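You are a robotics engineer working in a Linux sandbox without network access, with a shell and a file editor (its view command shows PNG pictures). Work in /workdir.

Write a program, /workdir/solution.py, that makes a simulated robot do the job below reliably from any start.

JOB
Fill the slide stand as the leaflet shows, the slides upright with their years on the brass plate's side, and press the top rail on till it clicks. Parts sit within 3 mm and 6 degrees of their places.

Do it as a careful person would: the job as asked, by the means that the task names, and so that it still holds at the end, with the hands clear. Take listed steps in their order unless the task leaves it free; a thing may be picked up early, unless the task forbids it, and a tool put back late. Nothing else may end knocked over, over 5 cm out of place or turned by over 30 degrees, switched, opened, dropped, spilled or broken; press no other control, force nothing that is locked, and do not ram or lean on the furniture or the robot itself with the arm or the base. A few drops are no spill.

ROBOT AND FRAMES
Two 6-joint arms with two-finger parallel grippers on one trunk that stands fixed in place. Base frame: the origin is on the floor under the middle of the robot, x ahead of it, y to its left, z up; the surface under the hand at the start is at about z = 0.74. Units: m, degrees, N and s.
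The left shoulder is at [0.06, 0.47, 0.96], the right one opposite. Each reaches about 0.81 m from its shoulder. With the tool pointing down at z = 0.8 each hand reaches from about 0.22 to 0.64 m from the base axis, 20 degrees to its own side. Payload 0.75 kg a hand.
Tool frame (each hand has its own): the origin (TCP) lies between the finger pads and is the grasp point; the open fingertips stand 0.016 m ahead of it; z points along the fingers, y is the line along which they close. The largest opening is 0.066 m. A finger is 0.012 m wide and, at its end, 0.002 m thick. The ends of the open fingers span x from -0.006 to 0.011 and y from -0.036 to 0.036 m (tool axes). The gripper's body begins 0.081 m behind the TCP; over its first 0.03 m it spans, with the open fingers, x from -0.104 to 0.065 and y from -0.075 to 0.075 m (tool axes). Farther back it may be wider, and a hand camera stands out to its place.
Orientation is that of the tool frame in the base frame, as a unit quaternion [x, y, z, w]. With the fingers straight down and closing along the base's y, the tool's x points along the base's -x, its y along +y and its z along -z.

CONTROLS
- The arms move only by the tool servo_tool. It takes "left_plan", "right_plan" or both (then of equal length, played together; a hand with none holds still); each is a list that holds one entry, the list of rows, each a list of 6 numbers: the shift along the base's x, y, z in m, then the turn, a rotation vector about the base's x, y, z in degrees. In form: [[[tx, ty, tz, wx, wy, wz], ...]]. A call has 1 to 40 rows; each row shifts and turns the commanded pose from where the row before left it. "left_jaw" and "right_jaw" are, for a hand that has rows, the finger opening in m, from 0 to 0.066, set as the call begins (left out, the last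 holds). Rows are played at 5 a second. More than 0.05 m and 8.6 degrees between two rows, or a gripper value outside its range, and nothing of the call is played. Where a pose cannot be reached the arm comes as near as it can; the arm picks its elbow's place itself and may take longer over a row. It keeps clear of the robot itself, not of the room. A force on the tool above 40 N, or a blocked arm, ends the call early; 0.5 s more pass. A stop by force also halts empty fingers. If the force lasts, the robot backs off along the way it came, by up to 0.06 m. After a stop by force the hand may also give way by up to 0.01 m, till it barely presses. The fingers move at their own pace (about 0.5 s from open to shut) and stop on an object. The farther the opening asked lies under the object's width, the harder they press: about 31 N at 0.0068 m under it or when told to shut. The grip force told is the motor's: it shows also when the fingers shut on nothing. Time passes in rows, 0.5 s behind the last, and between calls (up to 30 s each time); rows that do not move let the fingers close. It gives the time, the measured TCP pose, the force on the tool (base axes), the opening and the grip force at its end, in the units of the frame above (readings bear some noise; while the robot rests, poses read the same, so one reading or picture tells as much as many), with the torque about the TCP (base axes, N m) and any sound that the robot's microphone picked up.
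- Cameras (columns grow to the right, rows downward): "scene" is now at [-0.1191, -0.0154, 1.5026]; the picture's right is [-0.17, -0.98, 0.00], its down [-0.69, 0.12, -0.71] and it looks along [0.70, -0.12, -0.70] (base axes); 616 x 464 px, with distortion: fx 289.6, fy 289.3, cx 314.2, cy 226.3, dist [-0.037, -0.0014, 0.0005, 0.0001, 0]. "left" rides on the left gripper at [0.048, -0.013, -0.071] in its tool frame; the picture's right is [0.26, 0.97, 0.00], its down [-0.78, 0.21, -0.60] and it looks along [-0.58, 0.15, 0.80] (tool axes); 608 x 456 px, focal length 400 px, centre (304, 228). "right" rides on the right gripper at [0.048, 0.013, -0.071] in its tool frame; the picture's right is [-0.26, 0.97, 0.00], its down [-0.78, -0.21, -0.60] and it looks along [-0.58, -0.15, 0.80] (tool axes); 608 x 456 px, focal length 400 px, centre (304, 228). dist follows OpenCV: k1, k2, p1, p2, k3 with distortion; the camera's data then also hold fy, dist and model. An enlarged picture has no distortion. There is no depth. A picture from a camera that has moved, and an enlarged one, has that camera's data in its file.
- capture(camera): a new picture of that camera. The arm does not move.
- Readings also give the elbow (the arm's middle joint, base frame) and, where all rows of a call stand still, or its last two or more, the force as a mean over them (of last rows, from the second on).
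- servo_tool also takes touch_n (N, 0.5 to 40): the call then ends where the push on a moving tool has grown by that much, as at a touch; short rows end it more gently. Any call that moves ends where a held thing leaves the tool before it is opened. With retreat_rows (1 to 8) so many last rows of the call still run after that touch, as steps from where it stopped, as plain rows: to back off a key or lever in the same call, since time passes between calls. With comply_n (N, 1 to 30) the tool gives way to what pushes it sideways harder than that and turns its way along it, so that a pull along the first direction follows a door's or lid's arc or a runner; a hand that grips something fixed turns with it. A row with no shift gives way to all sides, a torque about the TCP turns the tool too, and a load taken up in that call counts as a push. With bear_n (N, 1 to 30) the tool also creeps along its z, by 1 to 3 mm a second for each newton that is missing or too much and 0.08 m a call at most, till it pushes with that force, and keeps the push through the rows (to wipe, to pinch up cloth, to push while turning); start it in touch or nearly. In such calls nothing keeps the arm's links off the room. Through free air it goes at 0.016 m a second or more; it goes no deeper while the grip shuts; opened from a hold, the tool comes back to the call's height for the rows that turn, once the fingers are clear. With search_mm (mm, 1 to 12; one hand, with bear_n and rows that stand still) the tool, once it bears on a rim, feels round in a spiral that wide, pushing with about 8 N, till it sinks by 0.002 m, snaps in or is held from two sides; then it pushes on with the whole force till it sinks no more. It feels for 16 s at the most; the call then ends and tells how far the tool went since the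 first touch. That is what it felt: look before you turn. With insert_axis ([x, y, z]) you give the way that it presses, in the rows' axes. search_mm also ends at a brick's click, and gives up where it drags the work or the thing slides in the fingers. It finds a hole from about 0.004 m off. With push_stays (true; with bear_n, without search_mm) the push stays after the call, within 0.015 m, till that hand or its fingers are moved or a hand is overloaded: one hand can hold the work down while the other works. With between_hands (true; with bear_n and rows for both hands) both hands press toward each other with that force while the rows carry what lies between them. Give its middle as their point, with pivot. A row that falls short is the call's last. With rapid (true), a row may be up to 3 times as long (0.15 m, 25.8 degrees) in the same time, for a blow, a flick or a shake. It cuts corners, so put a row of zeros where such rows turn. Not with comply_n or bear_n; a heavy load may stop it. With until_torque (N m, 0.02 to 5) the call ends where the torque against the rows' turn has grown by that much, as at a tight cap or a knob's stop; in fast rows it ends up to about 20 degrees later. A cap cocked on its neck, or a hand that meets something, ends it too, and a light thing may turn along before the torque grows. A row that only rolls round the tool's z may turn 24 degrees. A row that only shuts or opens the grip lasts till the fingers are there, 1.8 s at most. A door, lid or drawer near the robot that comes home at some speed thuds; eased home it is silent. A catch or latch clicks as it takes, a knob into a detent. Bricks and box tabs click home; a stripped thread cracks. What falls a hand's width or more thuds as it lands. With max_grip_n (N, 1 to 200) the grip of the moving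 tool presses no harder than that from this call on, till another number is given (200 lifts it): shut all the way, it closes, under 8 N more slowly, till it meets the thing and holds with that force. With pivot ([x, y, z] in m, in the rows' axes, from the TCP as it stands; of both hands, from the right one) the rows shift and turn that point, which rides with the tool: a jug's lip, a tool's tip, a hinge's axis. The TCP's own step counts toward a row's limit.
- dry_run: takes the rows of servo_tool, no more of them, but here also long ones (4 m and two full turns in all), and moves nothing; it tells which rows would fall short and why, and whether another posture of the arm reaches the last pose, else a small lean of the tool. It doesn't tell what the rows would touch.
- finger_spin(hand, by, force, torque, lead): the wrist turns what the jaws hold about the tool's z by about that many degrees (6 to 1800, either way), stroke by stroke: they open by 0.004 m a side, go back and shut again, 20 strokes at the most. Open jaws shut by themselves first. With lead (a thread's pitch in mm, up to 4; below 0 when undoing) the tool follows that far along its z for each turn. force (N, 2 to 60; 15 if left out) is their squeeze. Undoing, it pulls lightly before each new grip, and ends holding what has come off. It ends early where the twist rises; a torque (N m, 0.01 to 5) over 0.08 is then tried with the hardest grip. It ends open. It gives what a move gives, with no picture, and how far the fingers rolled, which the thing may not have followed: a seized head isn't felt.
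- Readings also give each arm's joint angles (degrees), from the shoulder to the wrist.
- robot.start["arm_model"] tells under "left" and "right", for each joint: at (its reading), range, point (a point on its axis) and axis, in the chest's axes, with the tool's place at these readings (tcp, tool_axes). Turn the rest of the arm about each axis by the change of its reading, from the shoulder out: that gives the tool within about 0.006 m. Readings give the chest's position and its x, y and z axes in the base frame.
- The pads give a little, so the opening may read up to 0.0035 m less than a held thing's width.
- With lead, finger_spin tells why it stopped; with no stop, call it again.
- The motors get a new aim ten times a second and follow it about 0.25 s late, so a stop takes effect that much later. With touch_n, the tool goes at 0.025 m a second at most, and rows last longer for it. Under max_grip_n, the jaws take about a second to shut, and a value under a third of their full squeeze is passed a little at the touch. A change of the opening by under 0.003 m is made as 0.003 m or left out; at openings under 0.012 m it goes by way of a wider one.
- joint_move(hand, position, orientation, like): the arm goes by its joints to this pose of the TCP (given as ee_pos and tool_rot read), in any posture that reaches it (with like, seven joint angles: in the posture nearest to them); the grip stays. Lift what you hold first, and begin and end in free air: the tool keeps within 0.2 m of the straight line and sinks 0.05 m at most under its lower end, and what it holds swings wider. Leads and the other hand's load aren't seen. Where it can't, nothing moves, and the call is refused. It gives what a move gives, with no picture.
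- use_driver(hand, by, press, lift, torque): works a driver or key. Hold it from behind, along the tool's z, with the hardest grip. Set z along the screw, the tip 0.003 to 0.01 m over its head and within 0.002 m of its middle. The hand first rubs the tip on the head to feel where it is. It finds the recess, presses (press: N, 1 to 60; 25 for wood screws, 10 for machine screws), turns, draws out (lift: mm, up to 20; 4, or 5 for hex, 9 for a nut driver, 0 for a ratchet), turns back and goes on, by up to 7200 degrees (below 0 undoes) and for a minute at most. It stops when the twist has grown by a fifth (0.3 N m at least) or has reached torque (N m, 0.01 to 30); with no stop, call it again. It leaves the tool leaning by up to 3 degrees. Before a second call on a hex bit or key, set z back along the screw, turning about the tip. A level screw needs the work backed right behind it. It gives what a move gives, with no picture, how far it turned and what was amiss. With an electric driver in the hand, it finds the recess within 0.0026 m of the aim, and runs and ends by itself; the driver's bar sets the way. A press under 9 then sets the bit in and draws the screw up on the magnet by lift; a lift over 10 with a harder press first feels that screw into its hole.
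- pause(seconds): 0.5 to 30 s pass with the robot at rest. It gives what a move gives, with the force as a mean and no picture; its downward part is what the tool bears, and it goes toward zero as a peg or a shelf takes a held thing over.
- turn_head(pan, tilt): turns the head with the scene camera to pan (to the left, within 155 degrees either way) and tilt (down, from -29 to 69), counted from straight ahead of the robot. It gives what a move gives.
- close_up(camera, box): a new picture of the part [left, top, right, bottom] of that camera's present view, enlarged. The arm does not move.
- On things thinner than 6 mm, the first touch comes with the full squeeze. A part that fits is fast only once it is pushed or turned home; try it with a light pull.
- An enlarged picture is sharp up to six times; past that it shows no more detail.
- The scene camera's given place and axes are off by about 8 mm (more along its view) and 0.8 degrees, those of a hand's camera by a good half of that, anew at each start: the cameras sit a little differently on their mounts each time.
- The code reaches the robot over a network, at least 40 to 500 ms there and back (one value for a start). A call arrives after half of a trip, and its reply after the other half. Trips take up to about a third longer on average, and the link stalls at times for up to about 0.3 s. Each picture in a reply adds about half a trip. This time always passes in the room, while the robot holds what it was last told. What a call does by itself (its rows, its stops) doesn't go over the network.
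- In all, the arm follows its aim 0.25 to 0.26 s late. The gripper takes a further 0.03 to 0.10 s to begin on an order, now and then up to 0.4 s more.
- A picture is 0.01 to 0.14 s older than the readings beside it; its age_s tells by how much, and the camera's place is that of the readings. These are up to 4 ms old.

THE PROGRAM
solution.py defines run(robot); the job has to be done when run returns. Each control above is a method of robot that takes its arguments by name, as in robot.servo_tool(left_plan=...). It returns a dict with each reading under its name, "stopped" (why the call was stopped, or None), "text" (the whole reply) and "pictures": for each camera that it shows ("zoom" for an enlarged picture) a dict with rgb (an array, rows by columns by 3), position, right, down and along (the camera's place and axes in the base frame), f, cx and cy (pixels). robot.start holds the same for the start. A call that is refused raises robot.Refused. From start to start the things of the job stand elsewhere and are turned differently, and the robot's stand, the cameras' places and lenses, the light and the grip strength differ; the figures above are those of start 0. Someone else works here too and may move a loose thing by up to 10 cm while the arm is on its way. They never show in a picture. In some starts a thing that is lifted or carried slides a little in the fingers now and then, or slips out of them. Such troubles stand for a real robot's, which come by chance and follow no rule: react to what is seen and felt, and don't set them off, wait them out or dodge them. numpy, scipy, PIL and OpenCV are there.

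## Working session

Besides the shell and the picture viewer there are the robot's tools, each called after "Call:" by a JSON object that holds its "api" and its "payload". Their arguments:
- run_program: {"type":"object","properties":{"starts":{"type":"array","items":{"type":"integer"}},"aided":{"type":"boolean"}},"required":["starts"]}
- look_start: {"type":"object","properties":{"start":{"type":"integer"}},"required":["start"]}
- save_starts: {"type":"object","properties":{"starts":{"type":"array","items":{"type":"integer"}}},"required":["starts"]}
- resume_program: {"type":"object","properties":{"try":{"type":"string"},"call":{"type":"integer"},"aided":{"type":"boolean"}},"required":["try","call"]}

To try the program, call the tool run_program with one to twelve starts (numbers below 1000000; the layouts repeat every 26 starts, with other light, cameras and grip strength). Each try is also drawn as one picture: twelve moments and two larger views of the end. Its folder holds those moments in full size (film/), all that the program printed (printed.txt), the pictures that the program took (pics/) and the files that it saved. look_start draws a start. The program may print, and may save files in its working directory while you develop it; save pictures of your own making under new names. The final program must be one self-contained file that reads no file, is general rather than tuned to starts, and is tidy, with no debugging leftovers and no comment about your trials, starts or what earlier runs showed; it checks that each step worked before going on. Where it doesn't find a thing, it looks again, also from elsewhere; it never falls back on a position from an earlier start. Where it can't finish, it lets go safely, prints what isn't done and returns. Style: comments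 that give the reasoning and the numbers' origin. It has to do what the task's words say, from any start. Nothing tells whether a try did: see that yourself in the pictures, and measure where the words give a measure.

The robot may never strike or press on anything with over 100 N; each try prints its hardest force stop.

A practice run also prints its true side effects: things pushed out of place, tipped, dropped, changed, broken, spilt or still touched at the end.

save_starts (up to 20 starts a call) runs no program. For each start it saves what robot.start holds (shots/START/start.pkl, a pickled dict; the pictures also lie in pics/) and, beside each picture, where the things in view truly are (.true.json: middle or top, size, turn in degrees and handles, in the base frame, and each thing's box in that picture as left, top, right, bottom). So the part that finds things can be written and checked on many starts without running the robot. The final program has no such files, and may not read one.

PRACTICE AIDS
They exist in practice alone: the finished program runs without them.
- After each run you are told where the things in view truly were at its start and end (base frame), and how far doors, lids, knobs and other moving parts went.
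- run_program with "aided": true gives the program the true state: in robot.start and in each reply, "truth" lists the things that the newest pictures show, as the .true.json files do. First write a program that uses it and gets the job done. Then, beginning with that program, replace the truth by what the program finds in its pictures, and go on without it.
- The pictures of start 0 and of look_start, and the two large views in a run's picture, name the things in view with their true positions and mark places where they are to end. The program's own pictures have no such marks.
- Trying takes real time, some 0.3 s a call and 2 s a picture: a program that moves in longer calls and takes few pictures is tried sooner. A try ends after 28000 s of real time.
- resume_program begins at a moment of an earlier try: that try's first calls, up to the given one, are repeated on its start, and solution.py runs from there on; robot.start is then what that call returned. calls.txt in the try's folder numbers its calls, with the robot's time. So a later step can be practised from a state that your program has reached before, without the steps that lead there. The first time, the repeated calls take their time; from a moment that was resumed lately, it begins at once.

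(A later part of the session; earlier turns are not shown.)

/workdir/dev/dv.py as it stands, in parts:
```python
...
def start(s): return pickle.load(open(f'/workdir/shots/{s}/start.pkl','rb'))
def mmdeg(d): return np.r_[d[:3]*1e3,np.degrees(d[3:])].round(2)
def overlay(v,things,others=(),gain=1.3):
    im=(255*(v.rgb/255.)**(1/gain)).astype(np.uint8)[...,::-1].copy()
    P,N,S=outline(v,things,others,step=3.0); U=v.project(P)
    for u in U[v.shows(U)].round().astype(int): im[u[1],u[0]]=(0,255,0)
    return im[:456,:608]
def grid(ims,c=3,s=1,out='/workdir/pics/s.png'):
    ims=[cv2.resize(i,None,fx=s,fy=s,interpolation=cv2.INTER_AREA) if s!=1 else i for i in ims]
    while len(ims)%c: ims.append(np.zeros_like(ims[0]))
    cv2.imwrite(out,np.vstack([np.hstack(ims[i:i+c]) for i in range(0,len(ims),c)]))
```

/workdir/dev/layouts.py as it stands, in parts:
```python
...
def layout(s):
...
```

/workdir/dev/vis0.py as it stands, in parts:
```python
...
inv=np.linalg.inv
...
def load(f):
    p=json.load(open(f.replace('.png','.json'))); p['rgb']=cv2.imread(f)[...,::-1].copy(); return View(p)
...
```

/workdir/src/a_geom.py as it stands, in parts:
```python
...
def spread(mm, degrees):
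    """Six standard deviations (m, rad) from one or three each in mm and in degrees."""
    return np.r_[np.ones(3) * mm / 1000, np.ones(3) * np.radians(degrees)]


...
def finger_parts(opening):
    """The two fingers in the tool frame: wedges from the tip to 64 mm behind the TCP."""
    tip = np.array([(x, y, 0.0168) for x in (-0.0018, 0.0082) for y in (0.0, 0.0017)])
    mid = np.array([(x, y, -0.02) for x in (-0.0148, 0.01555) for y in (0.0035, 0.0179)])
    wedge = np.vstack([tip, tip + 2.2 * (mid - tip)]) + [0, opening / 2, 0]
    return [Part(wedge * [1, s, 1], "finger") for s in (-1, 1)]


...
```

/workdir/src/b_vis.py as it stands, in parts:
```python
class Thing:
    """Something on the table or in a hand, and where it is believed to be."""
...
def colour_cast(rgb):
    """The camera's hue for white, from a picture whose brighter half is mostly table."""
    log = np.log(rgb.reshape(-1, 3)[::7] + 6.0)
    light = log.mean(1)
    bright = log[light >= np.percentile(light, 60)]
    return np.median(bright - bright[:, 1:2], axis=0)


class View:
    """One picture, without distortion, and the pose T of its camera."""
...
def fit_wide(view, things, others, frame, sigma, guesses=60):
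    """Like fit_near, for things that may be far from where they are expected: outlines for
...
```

```bash
cd /workdir; cat src/b_vis.py
```

```text
class Thing:
    """Something on the table or in a hand, and where it is believed to be."""

    def __init__(self, name, parts, T):
        self.name, self.parts, self.T = name, parts, T


# --------------------------------------------------------------------------------------
# Seeing: the outline of a model is laid over the picture and pulled onto its edges
# --------------------------------------------------------------------------------------
# Hue of each frame as (log R/G, log B/G) against the white table, from enlarged pictures.
HUE = {"red": (0.95, -0.15), "yellow": (0.22, -1.35), "blue": (-0.35, 0.5),
       "green": (-0.5, -0.45), "purple": (0.32, 0.55), "white": (0.0, 0.0)}


def colour_cast(rgb):
    """The camera's hue for white, from a picture whose brighter half is mostly table."""
    log = np.log(rgb.reshape(-1, 3)[::7] + 6.0)
    light = log.mean(1)
    bright = log[light >= np.percentile(light, 60)]
    return np.median(bright - bright[:, 1:2], axis=0)


class View:
    """One picture, without distortion, and the pose T of its camera."""

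    def __init__(self, picture, cast, T=None):
        rgb, self.f = picture["rgb"], picture["f"]
        self.centre = np.array([picture["cx"], picture["cy"]]) - 0.5    # in array indices
        if picture.get("dist") is not None:
            K = np.array([[self.f, 0, picture["cx"]], [0, picture["fy"], picture["cy"]], [0, 0, 1]])
            square = K.copy()
            square[1, 1] = self.f
            rgb = cv2.undistort(rgb, K, np.asarray(picture["dist"], float), None, square)
        self.T = camera_pose(picture) if T is None else T
        self.size = np.array(rgb.shape[1::-1])
        self.rgb = cv2.GaussianBlur(rgb.astype(np.float32), (0, 0), 0.7)
        log = np.log(cv2.GaussianBlur(self.rgb, (0, 0), 0.7) + 6) - cast.astype(np.float32)
        self.light = log.mean(2)
        self.hue = log[..., [0, 2]] - log[..., 1:2]
        self.free = np.ones(rgb.shape[:2], np.uint8)                    # 0 where hidden
        self.likeness_of, self.edges_of = {}, {}

    def project(self, points):
        c = carry(inv(self.T), points)
        return c[..., :2] / np.maximum(c[..., 2:], 1e-3) * self.f + self.centre

    def rays(self, pixels):
        flat = (np.asarray(pixels, float) - self.centre) / self.f
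        return np.concatenate([flat, np.ones_like(flat[..., :1])], -1) @ self.T[:3, :3].T

    def hide(self, thing, margin=4):
        """Rules out the pixels that a thing in front of all others covers."""
        for part in thing.parts:
            hull = cv2.convexHull(self.project(carry(thing.T, part.corners)).clip(-9e3, 9e3).astype(np.int32))
            cv2.fillConvexPoly(self.free, hull, 0)
            cv2.polylines(self.free, [hull], True, 0, 2 * margin)
        self.edges_of = {}

    def at(self, image, pixels):
        """The image's values at pixels (any shape, ending in column, row)."""
        p = np.asarray(pixels, np.float32).reshape(len(pixels), -1, 2)
        out = cv2.remap(image, p[..., 0], p[..., 1], cv2.INTER_LINEAR, borderMode=cv2.BORDER_REPLICATE)
        return out.reshape(np.shape(pixels)[:-1] + image.shape[2:])

    def shows(self, pixels):
        inside = ((pixels > 3) & (pixels < self.size - 4)).all(-1)
        p = np.where(inside[..., None], pixels, 0).round().astype(int)
        return inside & (self.free[p[..., 1], p[..., 0]] > 0)

    def likeness(self, stuff):
        """An image that is higher on that stuff than around it, by 1 or more at a clear edge."""
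        if stuff not in self.likeness_of:
            if stuff in ("black", "finger"):
                image = -self.light / 0.35
            elif stuff == "wood":
                image = (self.hue[..., 0] - self.hue[..., 1]) / 0.25
            else:
                image = -np.minimum(norm(self.hue - np.float32(HUE[stuff]), axis=2), 0.7) / 0.25
                if stuff == "white":
                    image = image + self.light / 0.7
            self.likeness_of[stuff] = image.astype(np.float32)
        return self.likeness_of[stuff]

    def edge_map(self, stuff, direction):
        """At a third of the size: how much each place speaks for (up to 0.65) or against
        (-0.35) an outline of that stuff which faces in one of 16 directions; 0 if hidden."""
        if (stuff, direction) not in self.edges_of:
            w, h = self.size // 3
            small = cv2.resize(self.likeness(stuff)[:3 * h, :3 * w], (w, h), interpolation=cv2.INTER_AREA)
            gx, gy = (cv2.Sobel(small, -1, a, 1 - a) / 4 for a in (1, 0))
            steep = np.hypot(gx, gy) + 1e-6
            angle = direction * np.pi / 8
            facing = np.clip(-(gx * np.cos(angle) + gy * np.sin(angle)) / steep, 0, 1).astype(np.float32)
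            free = cv2.erode(self.free, np.ones((5, 5)))[1:3 * h:3, 1:3 * w:3]
            votes = cv2.GaussianBlur(cv2.dilate(np.minimum(steep, 1) * facing ** 8 * free, None), (3, 3), 0)
            self.edges_of[stuff, direction] = np.pad((votes - 0.35) * free, 2 * SEARCH).astype(np.float32)
        return self.edges_of[stuff, direction]


SEARCH = 45     # thirds of pixels: 7 degrees and 15 mm at 0.15 m make some 130 pixels at worst


def camera_pose(picture):
    axes = np.array([picture["right"], picture["down"], picture["along"]], float).T
    return pose(Rotation.from_matrix(axes).as_matrix(), picture["position"])


def first_hit(view, things, rays):
    """Per ray from the camera: how many ray lengths to the first part, and that part's stuff."""
    best, stuff = np.full(len(rays), np.inf), np.full(len(rays), "", "U8")
    for thing in things:
        back = inv(thing.T)
        origin, local = carry(back, view.T[:3, 3]), rays @ back[:3, :3].T
        for part in thing.parts:
            t = part.hit(origin, local)
            stuff[t < best] = part.stuff
            best = np.minimum(best, t)
    return best, stuff


def outline(view, things, others=(), step=5.0, border=0):
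    """Points on the visible outline of things, every few pixels: their places, the picture
    directions that lead out of the thing there, and their stuff."""
    places, normals, stuffs = [np.zeros((0, 3))], [np.zeros((0, 2))], []
    for thing in things:
        to_camera = inv(view.T) @ thing.T
        eye = inv(to_camera)[:3, 3]
        for part in thing.parts:
            front = part.planes[:, :3] @ eye + part.planes[:, 3] > 0
            corners = carry(to_camera, part.corners)
            for a, b, f, g in part.edges[front[part.edges[:, 2]] != front[part.edges[:, 3]]]:
                A, B = sorted((corners[a], corners[b]), key=lambda c: c[2])
                if B[2] < 0.031:
                    continue
                if A[2] < 0.03:
                    A = A + (B - A) * (0.03 - A[2]) / (B[2] - A[2])
                run = (B[:2] / B[2] - A[:2] / A[2]) * view.f
                n = min(int(norm(run) / step + 0.3), 400)
                if n:
                    s = (np.arange(n)[:, None] + 0.5) / n
                    places.append(A + (B - A) * s * A[2] / (s * A[2] + (1 - s) * B[2]))
                    across = np.cross(A, B)
                    out = -np.sign(across @ corners.mean(0)) * across[:2] / norm(across[:2])
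                    normals.append(np.tile(out, (n, 1)))
                    stuffs += [part.stuff] * n
    places, normals, stuffs = carry(view.T, np.vstack(places)), np.vstack(normals), np.array(stuffs, "U8")
    pixels = view.project(places)
    keep = ((pixels > -border) & (pixels < view.size + border)).all(1)
    places, normals, stuffs, pixels = places[keep], normals[keep], stuffs[keep], pixels[keep]
    scene, rays = [*things, *others], places - view.T[:3, 3]
    keep = first_hit(view, scene, rays)[0] > 1 - 0.0005 / norm(rays, axis=1)
    for beside in (1, 3):       # black on black, or wood on wood, makes no edge
        keep &= first_hit(view, scene, view.rays(pixels + beside * normals))[1] != stuffs
    return places[keep], normals[keep], stuffs[keep]


def edge_offsets(view, pixels, normals, stuffs, reach):
    """How many pixels along its normal the best edge lies from each point (nan for none)."""
    s = np.arange(-reach - 2, reach + 2.1, 0.5)
    line = pixels[:, None] + s[:, None] * normals[:, None]
    along = normals[:, None, ::-1] * [1.5, -1.5]
    colour = sum(view.at(view.rgb, line + k * along) for k in (-1, 0, 1)) / 3
    step = norm(colour[:, 4:] - colour[:, :-4], axis=2)
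    drop = np.zeros_like(step)
    for stuff in set(stuffs):
        like = view.at(view.likeness(stuff), line[stuffs == stuff])
        drop[stuffs == stuff] = like[:, :-4] - like[:, 4:]
    drop[stuffs == "white"] = np.maximum(drop[stuffs == "white"], 0.2)      # may be darker than the table
    s, line = s[2:-2], line[:, 2:-2]
    merit = np.minimum(drop, 1.5) * np.exp(-0.5 * (s / reach) ** 2) * (step > 6) * (drop > 0.12) * view.shows(line)
    merit[:, 1:-1] *= (step[:, 1:-1] >= step[:, 2:]) & (step[:, 1:-1] >= step[:, :-2])
    k = merit[:, 1:-1].argmax(1) + 1
    a, b, c = (step[np.arange(len(k)), k + i] for i in (-1, 0, 1))
    offset = s[k] + 0.25 * (a - c) / np.minimum(a - 2 * b + c, -1e-6)       # top of the parabola
    return np.where(merit[np.arange(len(k)), k] > 0, offset, np.nan)


class Fit:
    """A rigid motion that brings things onto their edges in one or more views. The motion is
    reckoned in `frame`, where `sigma` says how far each of its six parts is expected to go."""

    def __init__(self, views, things, others, frame, sigma, start=np.zeros(6)):
        self.views, self.things, self.others = views, things, others
        self.frame, self.sigma, self.d = frame, sigma, np.array(start)
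        self.points = self.agree = 0
        self.information = np.diag(sigma ** -2.0)

    @property
    def motion(self):
        return self.frame @ nudge(np.eye(4), self.d) @ inv(self.frame)

    @property
    def share(self):
        return self.agree / max(self.points, 1)

    @property
    def score(self):
        return self.agree - 0.4 * self.points - 1.5 * np.sum((self.d / self.sigma) ** 2)

    def good(self, share=0.6, points=30):
        return self.share >= share and self.agree >= points

    def refine(self, reaches=(6, 4, 3, 2, 2)):
        for reach in reaches:
            moved = [Thing(t.name, t.parts, self.motion @ t.T) for t in self.things]
            rows, offsets, self.points = [np.zeros((0, 6))], [np.zeros(0)], 0
            for view in self.views:
                places, normals, stuffs = outline(view, moved, self.others)
                pixels = view.project(places)
                shown = view.shows(pixels)
                if shown.any():
                    places, normals, pixels = places[shown], normals[shown], pixels[shown]
                    offsets.append(edge_offsets(view, pixels, normals, stuffs[shown], reach))
                    # pixels along the normal per metre of shift, and per radian of turn
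                    depth = carry(inv(view.T), places)[:, 2:]
                    pull = np.c_[normals * view.f, -np.sum(normals * (pixels - view.centre), 1)] / depth
                    pull = pull @ view.T[:3, :3].T @ self.frame[:3, :3]
                    rows.append(np.c_[pull, np.cross(carry(inv(self.frame), places) - self.d[:3], pull)])
                    self.points += len(places)
            J, r = np.vstack(rows), np.concatenate(offsets)
            J, r = J[np.isfinite(r)], r[np.isfinite(r)]
            step = np.zeros(6)
            for width in (reach, reach / 2, reach / 3, reach / 4):      # stray edges count less and less
                weight = 1 / (1 + ((r - J @ step) / width) ** 2) ** 2 / (reach / 2) ** 2
                self.information = J.T @ (J * weight[:, None]) + np.diag(self.sigma ** -2.0)
                step = np.linalg.solve(self.information, J.T @ (weight * r) - self.d / self.sigma ** 2)
            self.d = gap(nudge(nudge(np.eye(4), self.d), step), np.eye(4))
            self.agree = int(np.sum(np.abs(r - J @ step) < 1.0))
        return self


def fit_near(views, things, others, frame, sigma):
    return Fit(views, things, others, frame, sigma).refine()


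def fit_wide(view, things, others, frame, sigma, guesses=60):
    """Like fit_near, for things that may be far from where they are expected: outlines for
    many likely motions are slid over the picture, and the best matches are refined."""
    tried = [Fit([view], things, others, frame, sigma)]
    places, normals, stuffs = outline(view, things, others, step=7.0, border=60)
    if len(places) > 5:
        pick = np.linspace(0, len(places) - 1, min(len(places), 170)).astype(int)
        places, normals, stuffs = places[pick], normals[pick], stuffs[pick]
        maps = [view.edge_map(s, int(round(np.arctan2(n[1], n[0]) * 8 / np.pi)) % 16) for s, n in zip(stuffs, normals)]
        near = view.shows(view.project(places))
        middle = places[near if near.sum() > 5 else slice(None)].mean(0)

        def seen(d, points):
            return view.project(carry(frame @ nudge(np.eye(4), d) @ inv(frame), points))

        # The likeliest motion for a given shift of the middle in the picture.
        J = np.array([seen(1e-4 * e, middle) - seen(np.zeros(6), middle) for e in np.eye(6)]).T * 1e4
        scatter = inv(J * sigma ** 2 @ J.T + np.eye(2))
        explain = (J * sigma ** 2).T @ scatter
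        slid = 3.0 * (np.indices((2 * SEARCH + 1,) * 2)[::-1].transpose(1, 2, 0) - SEARCH)
        unlikely = np.einsum("yxi,ij,yxj->yx", slid, scatter, slid)
        limit = np.array(maps[0].shape[::-1]) - 2 * SEARCH - 1
        rng, found = np.random.default_rng(0), []
        for k in range(guesses):
            # Later guesses stay close to the best ones so far.
            around = sorted(found, key=lambda f: -f[0])[k % 4][1] if k >= guesses // 2 else np.zeros(6)
            d = rng.normal(size=6) * sigma * (0 if k == 0 else 0.5 if k >= guesses // 2 else 1)
            d = around + d - explain @ (J @ d)
            cells = ((seen(d, places) - 1) / 3).round().astype(int) + SEARCH
            votes = -0.7 * np.einsum("yxi,ij,yxj->yx", slid + J @ d, scatter, slid + J @ d) if k else -0.7 * unlikely
            for image, (x, y) in zip(maps, cells):
                if 0 <= x <= limit[0] and 0 <= y <= limit[1]:
                    votes = votes + image[y:y + 2 * SEARCH + 1, x:x + 2 * SEARCH + 1]
            best = np.unravel_index(votes.argmax(), votes.shape)
            found.append((votes[best], d + explain @ slid[best]))
        for _, d in sorted(found, key=lambda f: -f[0]):
            if len(tried) < 5 and all(np.abs(seen(d, places) - seen(t.d, places)).max() > 9 for t in tried[1:]):
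                tried.append(Fit([view], things, others, frame, sigma, d))
    return max((fit.refine((10, 7, 4, 3)) for fit in tried), key=lambda fit: fit.score).refine((3, 2, 2))
```

```bash
cd /workdir; cat dev/dv.py dev/xlib.py dev/layouts.py dev/t1.py dev/sheet.py
```

```text
import json,glob,pickle,time,sys
for _f in sorted(glob.glob('/workdir/src/[a-y]_*.py')): exec(compile(open(_f).read(),_f,'exec'))
from layouts import layout
np.set_printoptions(precision=4,suppress=True,linewidth=170)
def pic(f):
    p=json.load(open(f.replace('.png','.json'))); p['rgb']=cv2.imread(f)[...,::-1].copy(); return p
def rp(run,i): return pic(glob.glob(f'/workdir/runs/{run}*/pics/{i:03d}_*.png')[0])
def start(s): return pickle.load(open(f'/workdir/shots/{s}/start.pkl','rb'))
def mmdeg(d): return np.r_[d[:3]*1e3,np.degrees(d[3:])].round(2)
def overlay(v,things,others=(),gain=1.3):
    im=(255*(v.rgb/255.)**(1/gain)).astype(np.uint8)[...,::-1].copy()
    P,N,S=outline(v,things,others,step=3.0); U=v.project(P)
    for u in U[v.shows(U)].round().astype(int): im[u[1],u[0]]=(0,255,0)
    return im[:456,:608]
def grid(ims,c=3,s=1,out='/workdir/pics/s.png'):
    ims=[cv2.resize(i,None,fx=s,fy=s,interpolation=cv2.INTER_AREA) if s!=1 else i for i in ims]
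    while len(ims)%c: ims.append(np.zeros_like(ims[0]))
    cv2.imwrite(out,np.vstack([np.hstack(ims[i:i+c]) for i in range(0,len(ims),c)]))
import numpy as np, cv2, pickle
from scipy.spatial.transform import Rotation as Rot
np.set_printoptions(precision=4,suppress=True,linewidth=160)
def Rz(d): return Rot.from_euler('z',d,degrees=True).as_matrix()
def Ry(d): return Rot.from_euler('y',d,degrees=True).as_matrix()
def Rx(d): return Rot.from_euler('x',d,degrees=True).as_matrix()
DOWN=np.diag([-1.,1,-1])
def rv(R): return np.degrees(Rot.from_matrix(R).as_rotvec())
def proj(p,P):
    d=np.array(P)-p['position']; z=d@p['along']
    return p['cx']+p['f']*(d@p['right'])/z, p['cy']+p['f']*(d@p['down'])/z
class X:
    def __init__(s,robot):
        s.robot=robot; s.r=robot.start; s.log=[]; s.n=0
        s.cmd={h:s.pose(h) for h in ('left','right')}
        s.T={}
        s.truth(robot.start)
    def truth(s,r):
        T=r.get('truth') or []
        for t in T:
            n=t['name']
            if 'framed' in n: n=n.split()[0]
            elif n=='slide stand': n='stand'
            elif n=='top rail': n='rail'
            elif n=='slide holder': n='HL' if t['centre'][1]>0 else 'HR'
            s.T[n]=t
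    def call(s,name,**k):
        r=getattr(s.robot,name)(**k); s.n+=1
        if 'left_ee_pos' in r: s.r=r
        s.truth(r)
        e={kk:v for kk,v in r.items() if kk!='pictures'}
        e['pictures']={c:{kk:vv for kk,vv in p.items() if kk!='rgb'} for c,p in r.get('pictures',{}).items()}
        s.log.append((s.n,name,k,e,{h:(s.cmd[h][0].copy(),s.cmd[h][1].copy()) for h in s.cmd},s.r))
        return r
    def save(s):
        pickle.dump([(a,b,c,d,e,{k:v for k,v in f.items() if k!='pictures'}) for a,b,c,d,e,f in s.log],open('log.pkl','wb'))
    def pose(s,h): return np.array(s.r[h+'_ee_pos']),Rot.from_quat(s.r[h+'_tool_rot']).as_matrix()
    def go(s,h,p=None,R=None,jaw=None,v=0.03,w=7,extra=0,**k):
        p0,R0=s.cmd[h]
        p=p0 if p is None else np.array(p,float); R=R0 if R is None else R
        d=p-p0; t=rv(R@R0.T)
        n=max(1,int(np.ceil(max(np.linalg.norm(d)/v,np.linalg.norm(t)/w))))
        rows=[[float(x) for x in np.r_[d/n,t/n]]]*n+[[0.]*6]*extra
        s.cmd[h]=(p,R)
        while rows:
            a={h+'_plan':[rows[:40]]}
            if jaw is not None: a[h+'_jaw']=jaw
            r=s.call('servo_tool',**a,**k); rows=rows[40:]
            if r['stopped']: print('STOP',r['stopped']); break
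        return r
    def rel(s,h,d,**k): return s.go(h,s.cmd[h][0]+d,**k)
    def show(s,h,tag=''):
        p,R=s.pose(h); pc,Rc=s.cmd[h]
        print(s.n,tag,'t',s.r['time_s'],'p',p,'err mm',np.round((p-pc)*1e3,1),'rot',np.round(rv(R@Rc.T),2),'F',s.r[h+'_force'],'w',s.r[h+'_width'],s.r[h+'_finger_force'])
    def cap(s,c):
        return s.call('capture',camera=c)['pictures'][c]
    def zoom(s,c,u,v,z):
        W,H=(616,464) if c=='scene' else (608,456)
        w,h=W/z/2,H/z/2
        u=np.clip(u,w,W-w); v=np.clip(v,h,H-h)
        return s.call('close_up',camera=c,box=[int(round(u-w)),int(round(v-h)),int(round(u+w)),int(round(v+h))])['pictures']['zoom']
import json, numpy as np
def layout(s):
    T={}
    for c in ['scene','left','right']:
        for t in json.load(open(f'/workdir/shots/{s%26}/pics/000_{c}.true.json'))['things']:
            n=t['name']
            if 'framed' in n: n=n.split()[0]
            elif n=='slide stand': n='stand'
            elif n=='top rail': n='rail'
            else: continue
            T[n]=(np.array(t['centre']),t['yaw'])
    for h,(a,b,c) in dict(HL=('yellow','blue','purple'),HR=('green','white','red')).items():
        p=(T[a][0]+(T[b][0]+T[c][0])/2)/2; p[2]=0.749
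        T[h]=(p,T[a][1])
    return T
from dv import *
gf,CM=pickle.load(open('finger.pkl','rb')); M=pickle.load(open('mount.pkl','rb'))
E=[]
for s in range(26):
    st=start(s); L=layout(s)
    for h,cols,H in (('left',('blue','purple','yellow'),'HL'),('right',('white','red','green'),'HR')):
        p=st['pictures'][h]; cast=colour_cast(p['rgb'])
        v=View(p,cast,M[h]); F=Thing('f',finger_parts(.066),np.eye(4))
        tips=carry(np.eye(4),[(0,0,-.02)])
        f=fit_wide(v,[Thing('f',finger_parts(.066,1.0) if 0 else finger_parts(.066),np.eye(4))],[],M[h],spread(3.5,.25))
        mount=inv(f.motion)@M[h]
        tool=camera_pose(p)@inv(M[h])
        v=View(p,cast,tool@mount); v.hide(Thing('f',finger_parts(.066),tool))
        Th=on_table(*L[H][0][:2],L[H][1]); th=[Thing('h',HOLDER,Th)]+[Thing(c,SLIDE[c],Th@S) for c,S in zip(cols,SEATS)]
        th+=[Thing('s',STAND,on_table(*L['stand'][0][:2],L['stand'][1]))]
        t=time.time(); g=fit_wide(v,th,[],tool,spread(7,3.5)); t=time.time()-t
        err=gap(inv(g.motion)@tool,tool)
        print(s,h,'mount',mmdeg(gap(mount,CM[s,h]))[:3],f'{f.share:.2f} {f.points} | {g.share:.2f} {g.points}',mmdeg(err),round(t,1))
import sys,glob
from PIL import Image, ImageDraw
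def sheet(fs,out,cols=3,scale=1.0,gain=1.0):
    w,h=int(616*scale),int(464*scale)
    W=Image.new('RGB',(w*min(cols,len(fs)),h*((len(fs)+cols-1)//cols)))
    for i,f in enumerate(fs):
        im=Image.open(f).convert('RGB')
        if gain!=1: im=im.point(lambda v:int(255*(v/255)**(1/gain)))
        if scale!=1: im=im.resize((int(im.width*scale),int(im.height*scale)),Image.LANCZOS)
        ImageDraw.Draw(im).text((4,4),f.split('/')[-1],fill=(255,0,0))
        W.paste(im,((i%cols)*w,(i//cols)*h))
    W.save(out)
if __name__=='__main__':
    run=sys.argv[1]; o=dict(a.split('=') for a in sys.argv[2:] if '=' in a); ids=[a for a in sys.argv[2:] if '=' not in a]
    d=glob.glob(f'/workdir/runs/{run}*')[0]
    fs=sorted(glob.glob(d+'/pics/*.png'),key=lambda f:int(f.split('/')[-1].split('_')[0]))
    num=lambda f:int(f.split('/')[-1].split('_')[0])
    if ids:
        keep=[]
        for a in ids:
            lo,hi=(a.split('-')+[a])[:2]
            keep+=[f for f in fs if int(lo)<=num(f)<=int(hi)]
        fs=keep
    else: fs=[f for f in fs if num(f)>0]
    sheet(fs,'/workdir/pics/s.png',int(o.get('c',3)),float(o.get('s',1)),float(o.get('g',1)))
```

View /workdir/pics/layouts.png

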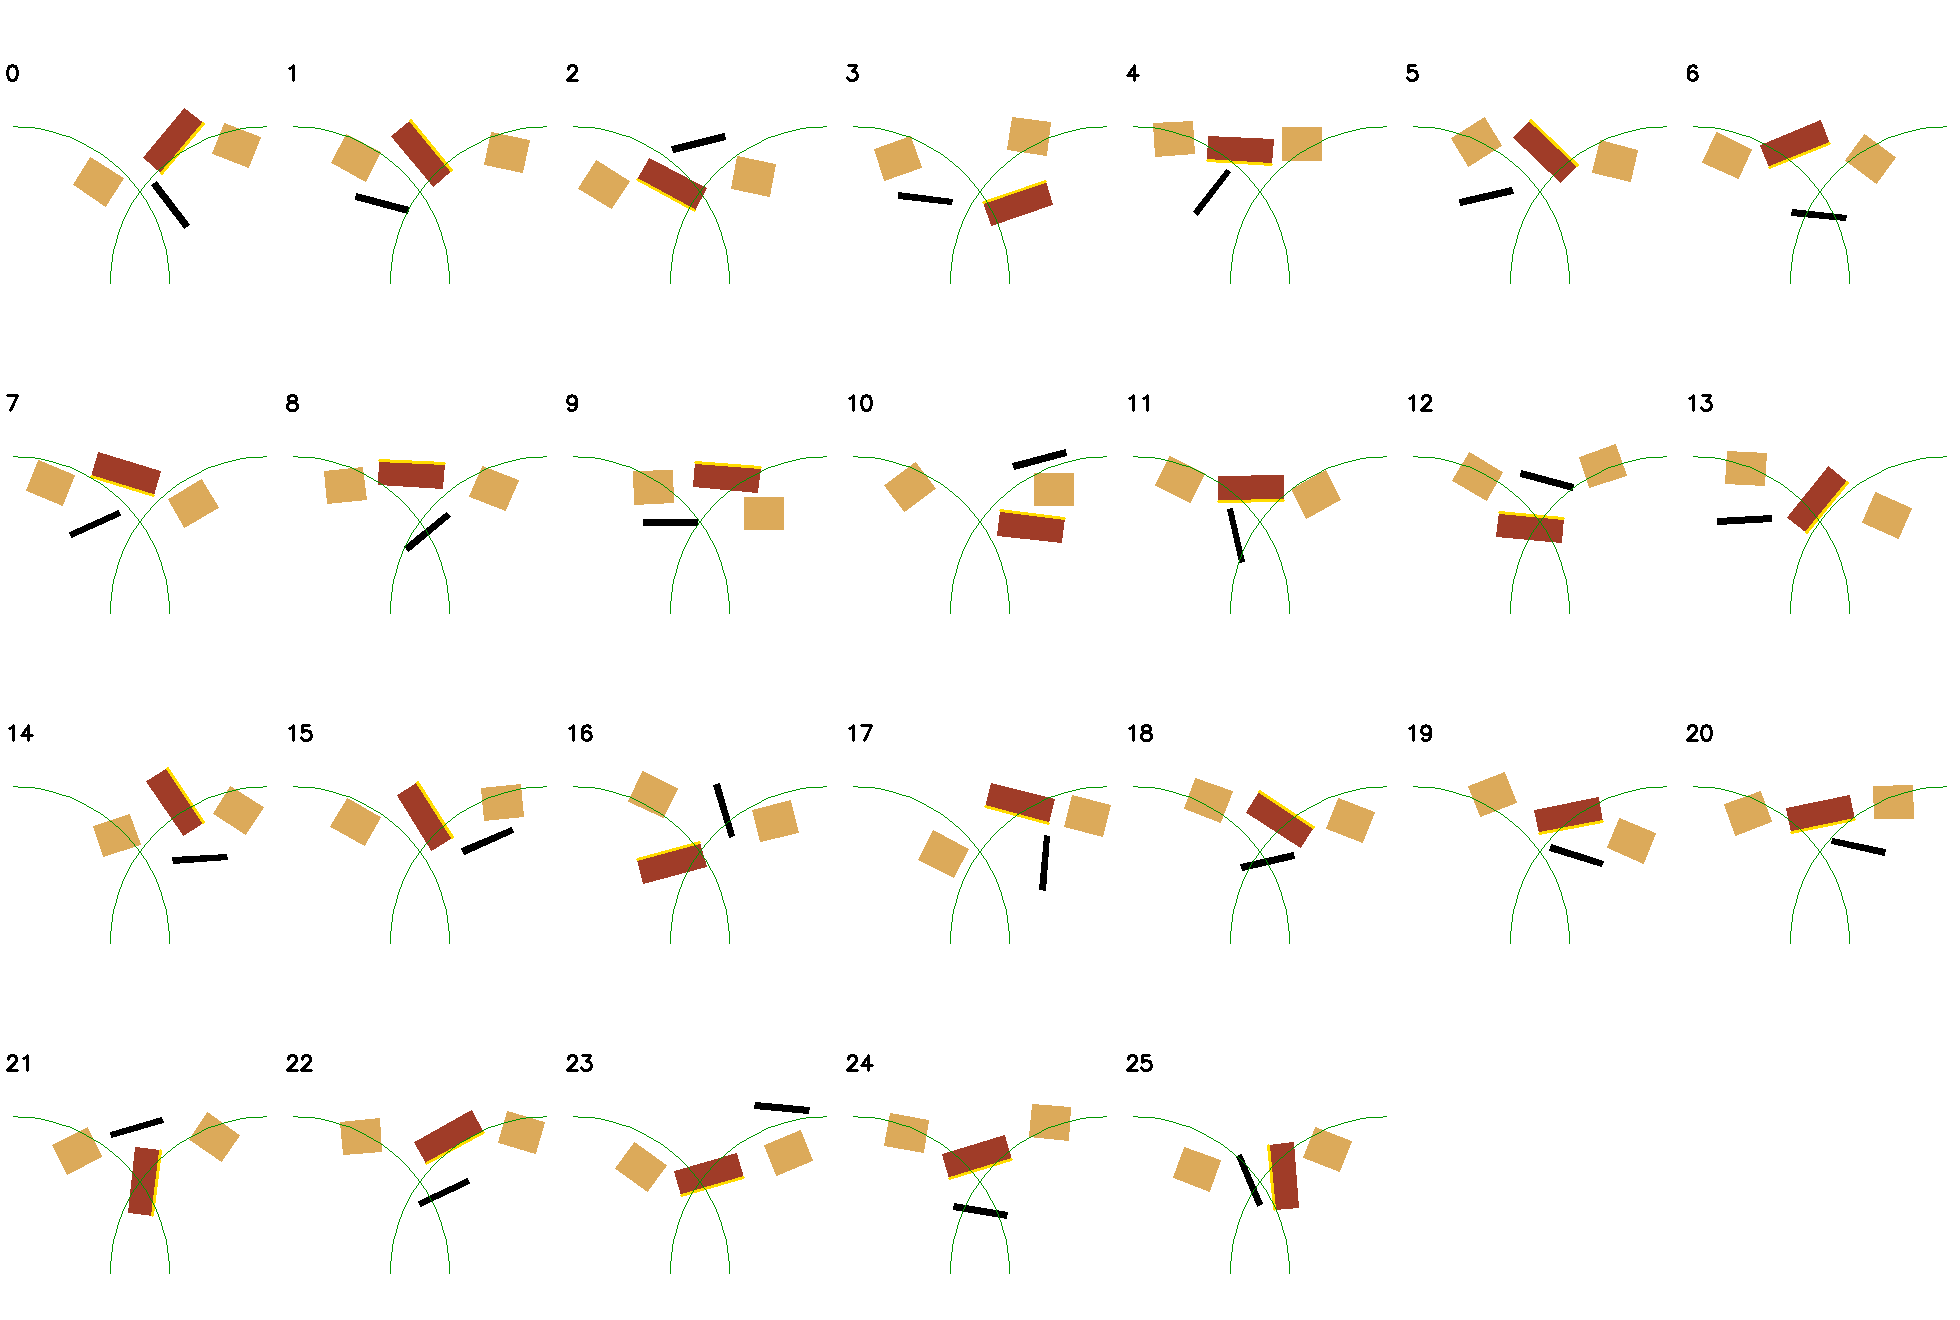

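View /workdir/start0/pics/000_scene.png

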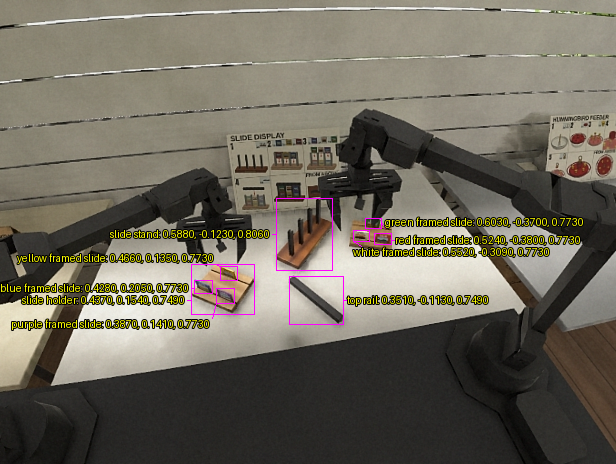

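```bash
cd /workdir; cat dev/kin0.py; cat > /tmp/a.py <<'E'
import sys; sys.path.insert(0,'/workdir/dev')
from dv import *
for s in range(26):
    L=layout(s); print(s,*[f"{k}({L[k][0][0]:.2f},{L[k][0][1]:.2f},{L[k][1]:.0f})" for k in ('stand','rail','HL','HR')])
st=start(0); print({k:v for k,v in st.items() if k not in('pictures','text','arm_model')}); print(st['arm_model'])
E
python3 /tmp/a.py
```

```text
import pickle, numpy as np
from xlib import *
def make_fk(m):
    idx=[0,1,3,4,5,6]
    at=np.array(m['at'])[idx]; P=np.array(m['point'])[idx]+[0,0,.96]; A=np.array(m['axis'])[idx]
    A=A/np.linalg.norm(A,axis=1)[:,None]
    tcp=np.array(m['tcp'])+[0,0,.96]; R0=Rot.from_matrix(np.array(m['tool_axes']).T).as_matrix()
    def fk(q):
        p,R=tcp.copy(),R0.copy()
        for j in range(5,-1,-1):
            Q=Rot.from_rotvec(A[j]*np.radians(q[j]-at[j])).as_matrix()
            p=P[j]+Q@(p-P[j]); R=Q@R
        return p,R
    return fk
from scipy.optimize import least_squares
def ik(fk,p,R,q0):
    def f(q):
        a,B=fk(q); return np.r_[(a-p)*1e3,rv(B@R.T)*3]
    return least_squares(f,q0).x
if __name__=='__main__':
    for s in (0,3,7):
      st=pickle.load(open(f'/workdir/shots/{s}/start.pkl','rb'))
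      for h in ('left','right'):
        m=st['arm_model'][h]; fk=make_fk(m)
        print(h,'zero',fk(np.zeros(6))[0],fk(np.zeros(6))[1].round(3).tolist())
    st=pickle.load(open('/workdir/shots/3/start.pkl','rb')); h='right'; fk=make_fk(st['arm_model'][h])
    for n,name,k,e,cmd,r in pickle.load(open('/workdir/runs/005_start3/log.pkl','rb')):
        if name!='servo_tool': continue
        q=np.array(e[h+'_joint angles'])[[0,1,3,4,5,6]]
        p=np.array(e[h+'_ee_pos']); R=Rot.from_quat(e[h+'_tool_rot']).as_matrix()
        a,B=fk(q)
        qc=ik(fk,*cmd[h],q); qr=ik(fk,p,R,q)
        print(n,q,'fk',((a-p)*1e3).round(1),'cmd-read',(qc-qr).round(2))
0 stand(0.59,-0.12,-40) rail(0.35,-0.11,37) HL(0.44,0.15,-123) HR(0.57,-0.36,-111)
1 stand(0.54,-0.01,40) rail(0.36,0.14,-105) HL(0.53,0.24,-118) HR(0.54,-0.32,-102)
2 stand(0.43,0.10,-118) rail(0.58,0.01,-76) HL(0.43,0.36,-122) HR(0.46,-0.20,-102)
3 stand(0.36,-0.14,109) rail(0.37,0.20,-97) HL(0.52,0.30,-71) HR(0.61,-0.18,-98)
4 stand(0.55,0.07,-93) rail(0.40,0.18,142) HL(0.60,0.32,-86) HR(0.58,-0.15,-90)
5 stand(0.55,-0.02,46) rail(0.38,0.20,103) HL(0.58,0.24,-58) HR(0.51,-0.28,-104)
6 stand(0.58,0.09,-68) rail(0.31,0.00,84) HL(0.53,0.34,-115) HR(0.52,-0.19,-126)
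7 stand(0.58,0.05,-107) rail(0.39,0.17,114) HL(0.54,0.33,-112) HR(0.47,-0.20,-59)
8 stand(0.57,0.03,87) rail(0.36,-0.03,-51) HL(0.53,0.28,-84) HR(0.52,-0.27,-112)
9 stand(0.56,-0.10,85) rail(0.40,0.11,90) HL(0.53,0.17,-88) HR(0.43,-0.24,-90)
10 stand(0.38,-0.19,83) rail(0.63,-0.22,-75) HL(0.53,0.26,-53) HR(0.52,-0.27,-90)
11 stand(0.52,0.03,-89) rail(0.35,0.09,13) HL(0.56,0.30,-116) HR(0.50,-0.21,-61)
12 stand(0.38,0.04,85) rail(0.55,-0.03,75) HL(0.57,0.23,-120) HR(0.60,-0.23,-71)
13 stand(0.48,0.01,-39) rail(0.41,0.28,93) HL(0.60,0.27,-93) HR(0.42,-0.25,-114)
14 stand(0.58,-0.13,34) rail(0.37,-0.22,-86) HL(0.46,0.09,-72) HR(0.55,-0.36,-123)
15 stand(0.53,-0.02,32) rail(0.44,-0.25,-67) HL(0.51,0.24,-120) HR(0.58,-0.31,-85)
16 stand(0.36,0.10,105) rail(0.55,-0.09,17) HL(0.61,0.17,-115) HR(0.51,-0.28,-76)
17 stand(0.58,-0.15,-105) rail(0.36,-0.24,-5) HL(0.39,0.14,-118) HR(0.53,-0.40,-105)
18 stand(0.52,-0.07,57) rail(0.36,-0.03,103) HL(0.59,0.19,-110) HR(0.52,-0.33,-112)
19 stand(0.53,-0.11,-79) rail(0.39,-0.14,72) HL(0.61,0.18,-69) HR(0.44,-0.34,-113)
20 stand(0.54,-0.00,-78) rail(0.42,-0.14,-102) HL(0.54,0.27,-70) HR(0.58,-0.27,-89)
21 stand(0.40,-0.01,-7) rail(0.60,0.01,106) HL(0.51,0.23,-63) HR(0.56,-0.28,-125)
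22 stand(0.56,-0.11,-61) rail(0.36,-0.09,115) HL(0.57,0.22,-85) HR(0.58,-0.38,-106)
23 stand(0.43,-0.03,-74) rail(0.67,-0.30,85) HL(0.45,0.22,-126) HR(0.51,-0.33,-67)
24 stand(0.49,0.01,-73) rail(0.29,-0.00,81) HL(0.58,0.27,-100) HR(0.62,-0.26,-95)
25 stand(0.42,-0.09,-175) rail(0.41,0.04,-157) HL(0.45,0.23,-110) HR(0.52,-0.25,-111)
{'stopped': None, 'time_s': 0.0, 'left_ee_pos': [0.3396, 0.0941, 0.9858], 'left_tool_rot': [0.003, 1.0, 0.007, -0.004], 'left_force': [-0.4, -0.3, 1.5], 'left_wrist_torque': [0.01, -0.04, -0.01], 'left_width': 0.0661, 'left_finger_force': 0.0, 'left_joint angles': [53.4, 23.2, 0.0, 71.9, 0.0, 85.9, 53.0], 'left_elbow': [0.1629, 0.3309, 1.212], 'right_ee_pos': [0.3024, -0.1829, 1.0903], 'right_tool_rot': [-0.002, 1.0, -0.006, -0.004], 'right_force': [1.3, 0.5, -0.1], 'right_wrist_torque': [-0.01, 0.01, 0.01], 'right_width': 0.0661, 'right_finger_force': 0.1, 'right_joint angles': [49.8, 4.1, 0.0, 79.1, 0.0, 97.6, 49.6], 'right_elbow': [0.112, -0.408, 1.2551], 'chest position': [-0.0001, 0.0001, 0.9601], 'chest axes': [[1.0, -0.0004, 0.0], [0.0004, 1.0, 0.0], [0.0, 0.0, 1.0]], 'head pan, tilt': [-9.9, 44.4]}
{'left': {'at': [53.38, 23.24, 0.01, 71.87, -0.02, 85.88, 53.05], 'range': [[-175.0, 175.0], [-104.0, 70.0], [0.0, 0.0], [2.0, 178.0], [-175.0, 175.0], [-105.0, 126.0], [-175.0, 175.0]], 'point': [[0.06, 0.47, -0.048], [0.06, 0.47, 0.0], [0.06, 0.47, 0.0], [0.1632, 0.3311, 0.2522], [0.282, 0.1712, 0.2344], [0.3414, 0.0912, 0.2255], [0.3404, 0.0927, 0.1207]], 'axis': [[0.0, 0.0, -1.0], [0.8027, 0.5964, 0.0], [0.0, 0.0, 0.0], [0.8027, 0.5964, 0.0], [-0.5941, 0.7995, 0.089], [0.8027, 0.5964, 0.0003], [0.0101, -0.014, 0.9999]], 'slides': [False, False, False, False, False, False, False], 'tcp': [0.3395, 0.094, 0.0258], 'tool_axes': [[-0.9999, 0.005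, 0.0094], [0.0052, 0.9999, 0.014], [-0.0093, 0.014, -0.9999]]}, 'right': {'at': [49.85, 4.13, 0.0, 79.14, 0.0, 97.62, 49.57], 'range': [[-175.0, 175.0], [-104.0, 70.0], [0.0, 0.0], [2.0, 178.0], [-175.0, 175.0], [-105.0, 126.0], [-175.0, 175.0]], 'point': [[0.06, -0.47, -0.048], [0.06, -0.47, 0.0], [0.06, -0.47, 0.0], [0.1122, -0.4081, 0.2949], [0.2403, -0.2563, 0.3184], [0.3044, -0.1804, 0.3301], [0.3033, -0.1816, 0.2253]], 'axis': [[0.0, 0.0, 1.0], [-0.7643, 0.6449, 0.0], [0.0, 0.0, 0.0], [-0.7643, 0.6449, 0.0], [0.6404, 0.759, 0.1171], [-0.7643, 0.6449, 0.0], [-0.0101, -0.0119, -0.9999]], 'slides': [False, False, False, False, False, False, False], 'tcp': [0.3024, -0.1827, 0.1303], 'tool_axes': [[-0.9999, -0.004, 0.0094], [-0.0042, 0.9999, -0.0119], [-0.0093, -0.0119, -0.9999]]}}
```

```bash
cd /workdir/dev; cat > t2.py <<'E'
from dv import *
gf,CM=pickle.load(open('finger.pkl','rb')); M=pickle.load(open('mount.pkl','rb'))
ims=[]
for s,h in [(1,'right'),(7,'left'),(16,'right'),(18,'left'),(21,'left'),(23,'right')]:
    p=start(s)['pictures'][h]; cast=colour_cast(p['rgb'])
    v=View(p,cast,M[h]); F=Thing('f',finger_parts(.066),np.eye(4))
    f=fit_wide(v,[F],[],M[h],spread(3.5,.25))
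    mount=inv(f.motion)@M[h]
    print(s,h,mmdeg(gap(mount,M[h])),mmdeg(gap(CM[s,h],M[h])),f.share,f.points)
    v.T=mount; ims.append(overlay(v,[F],gain=1.8))
grid(ims)
E
python3 t2.py
```

```text
1 right [ 0.62  0.94  0.06  0.25  0.23 -0.12] [-1.42 -0.73  3.44 -0.13  0.1   0.42] 0.4975124378109453 201
7 left [-8.34  2.81  5.37 -0.12  0.28 -0.15] [-7.33  1.69  2.4   0.1   0.09 -0.37] 0.8789473684210526 190
16 right [-2.47 -2.5  10.6   0.31  0.48 -0.09] [-1.05 -1.14  6.94 -0.1   0.17  0.28] 0.9617486338797814 183
18 left [-4.09 -1.14 11.79 -0.    0.24  0.39] [-0.45 -2.78  1.12 -0.02  0.09  0.16] 0.868421052631579 190
21 left [-4.69  1.51 10.99  0.07 -0.38 -0.01] [-1.37  0.77 -0.15 -0.01 -0.12  0.  ] 0.9358288770053476 187
23 right [ 8.06  0.15 -3.5   0.18  0.29 -0.02] [ 1.72  2.12 -2.37  0.02 -0.01 -0.02] 0.868020304568528 197
```

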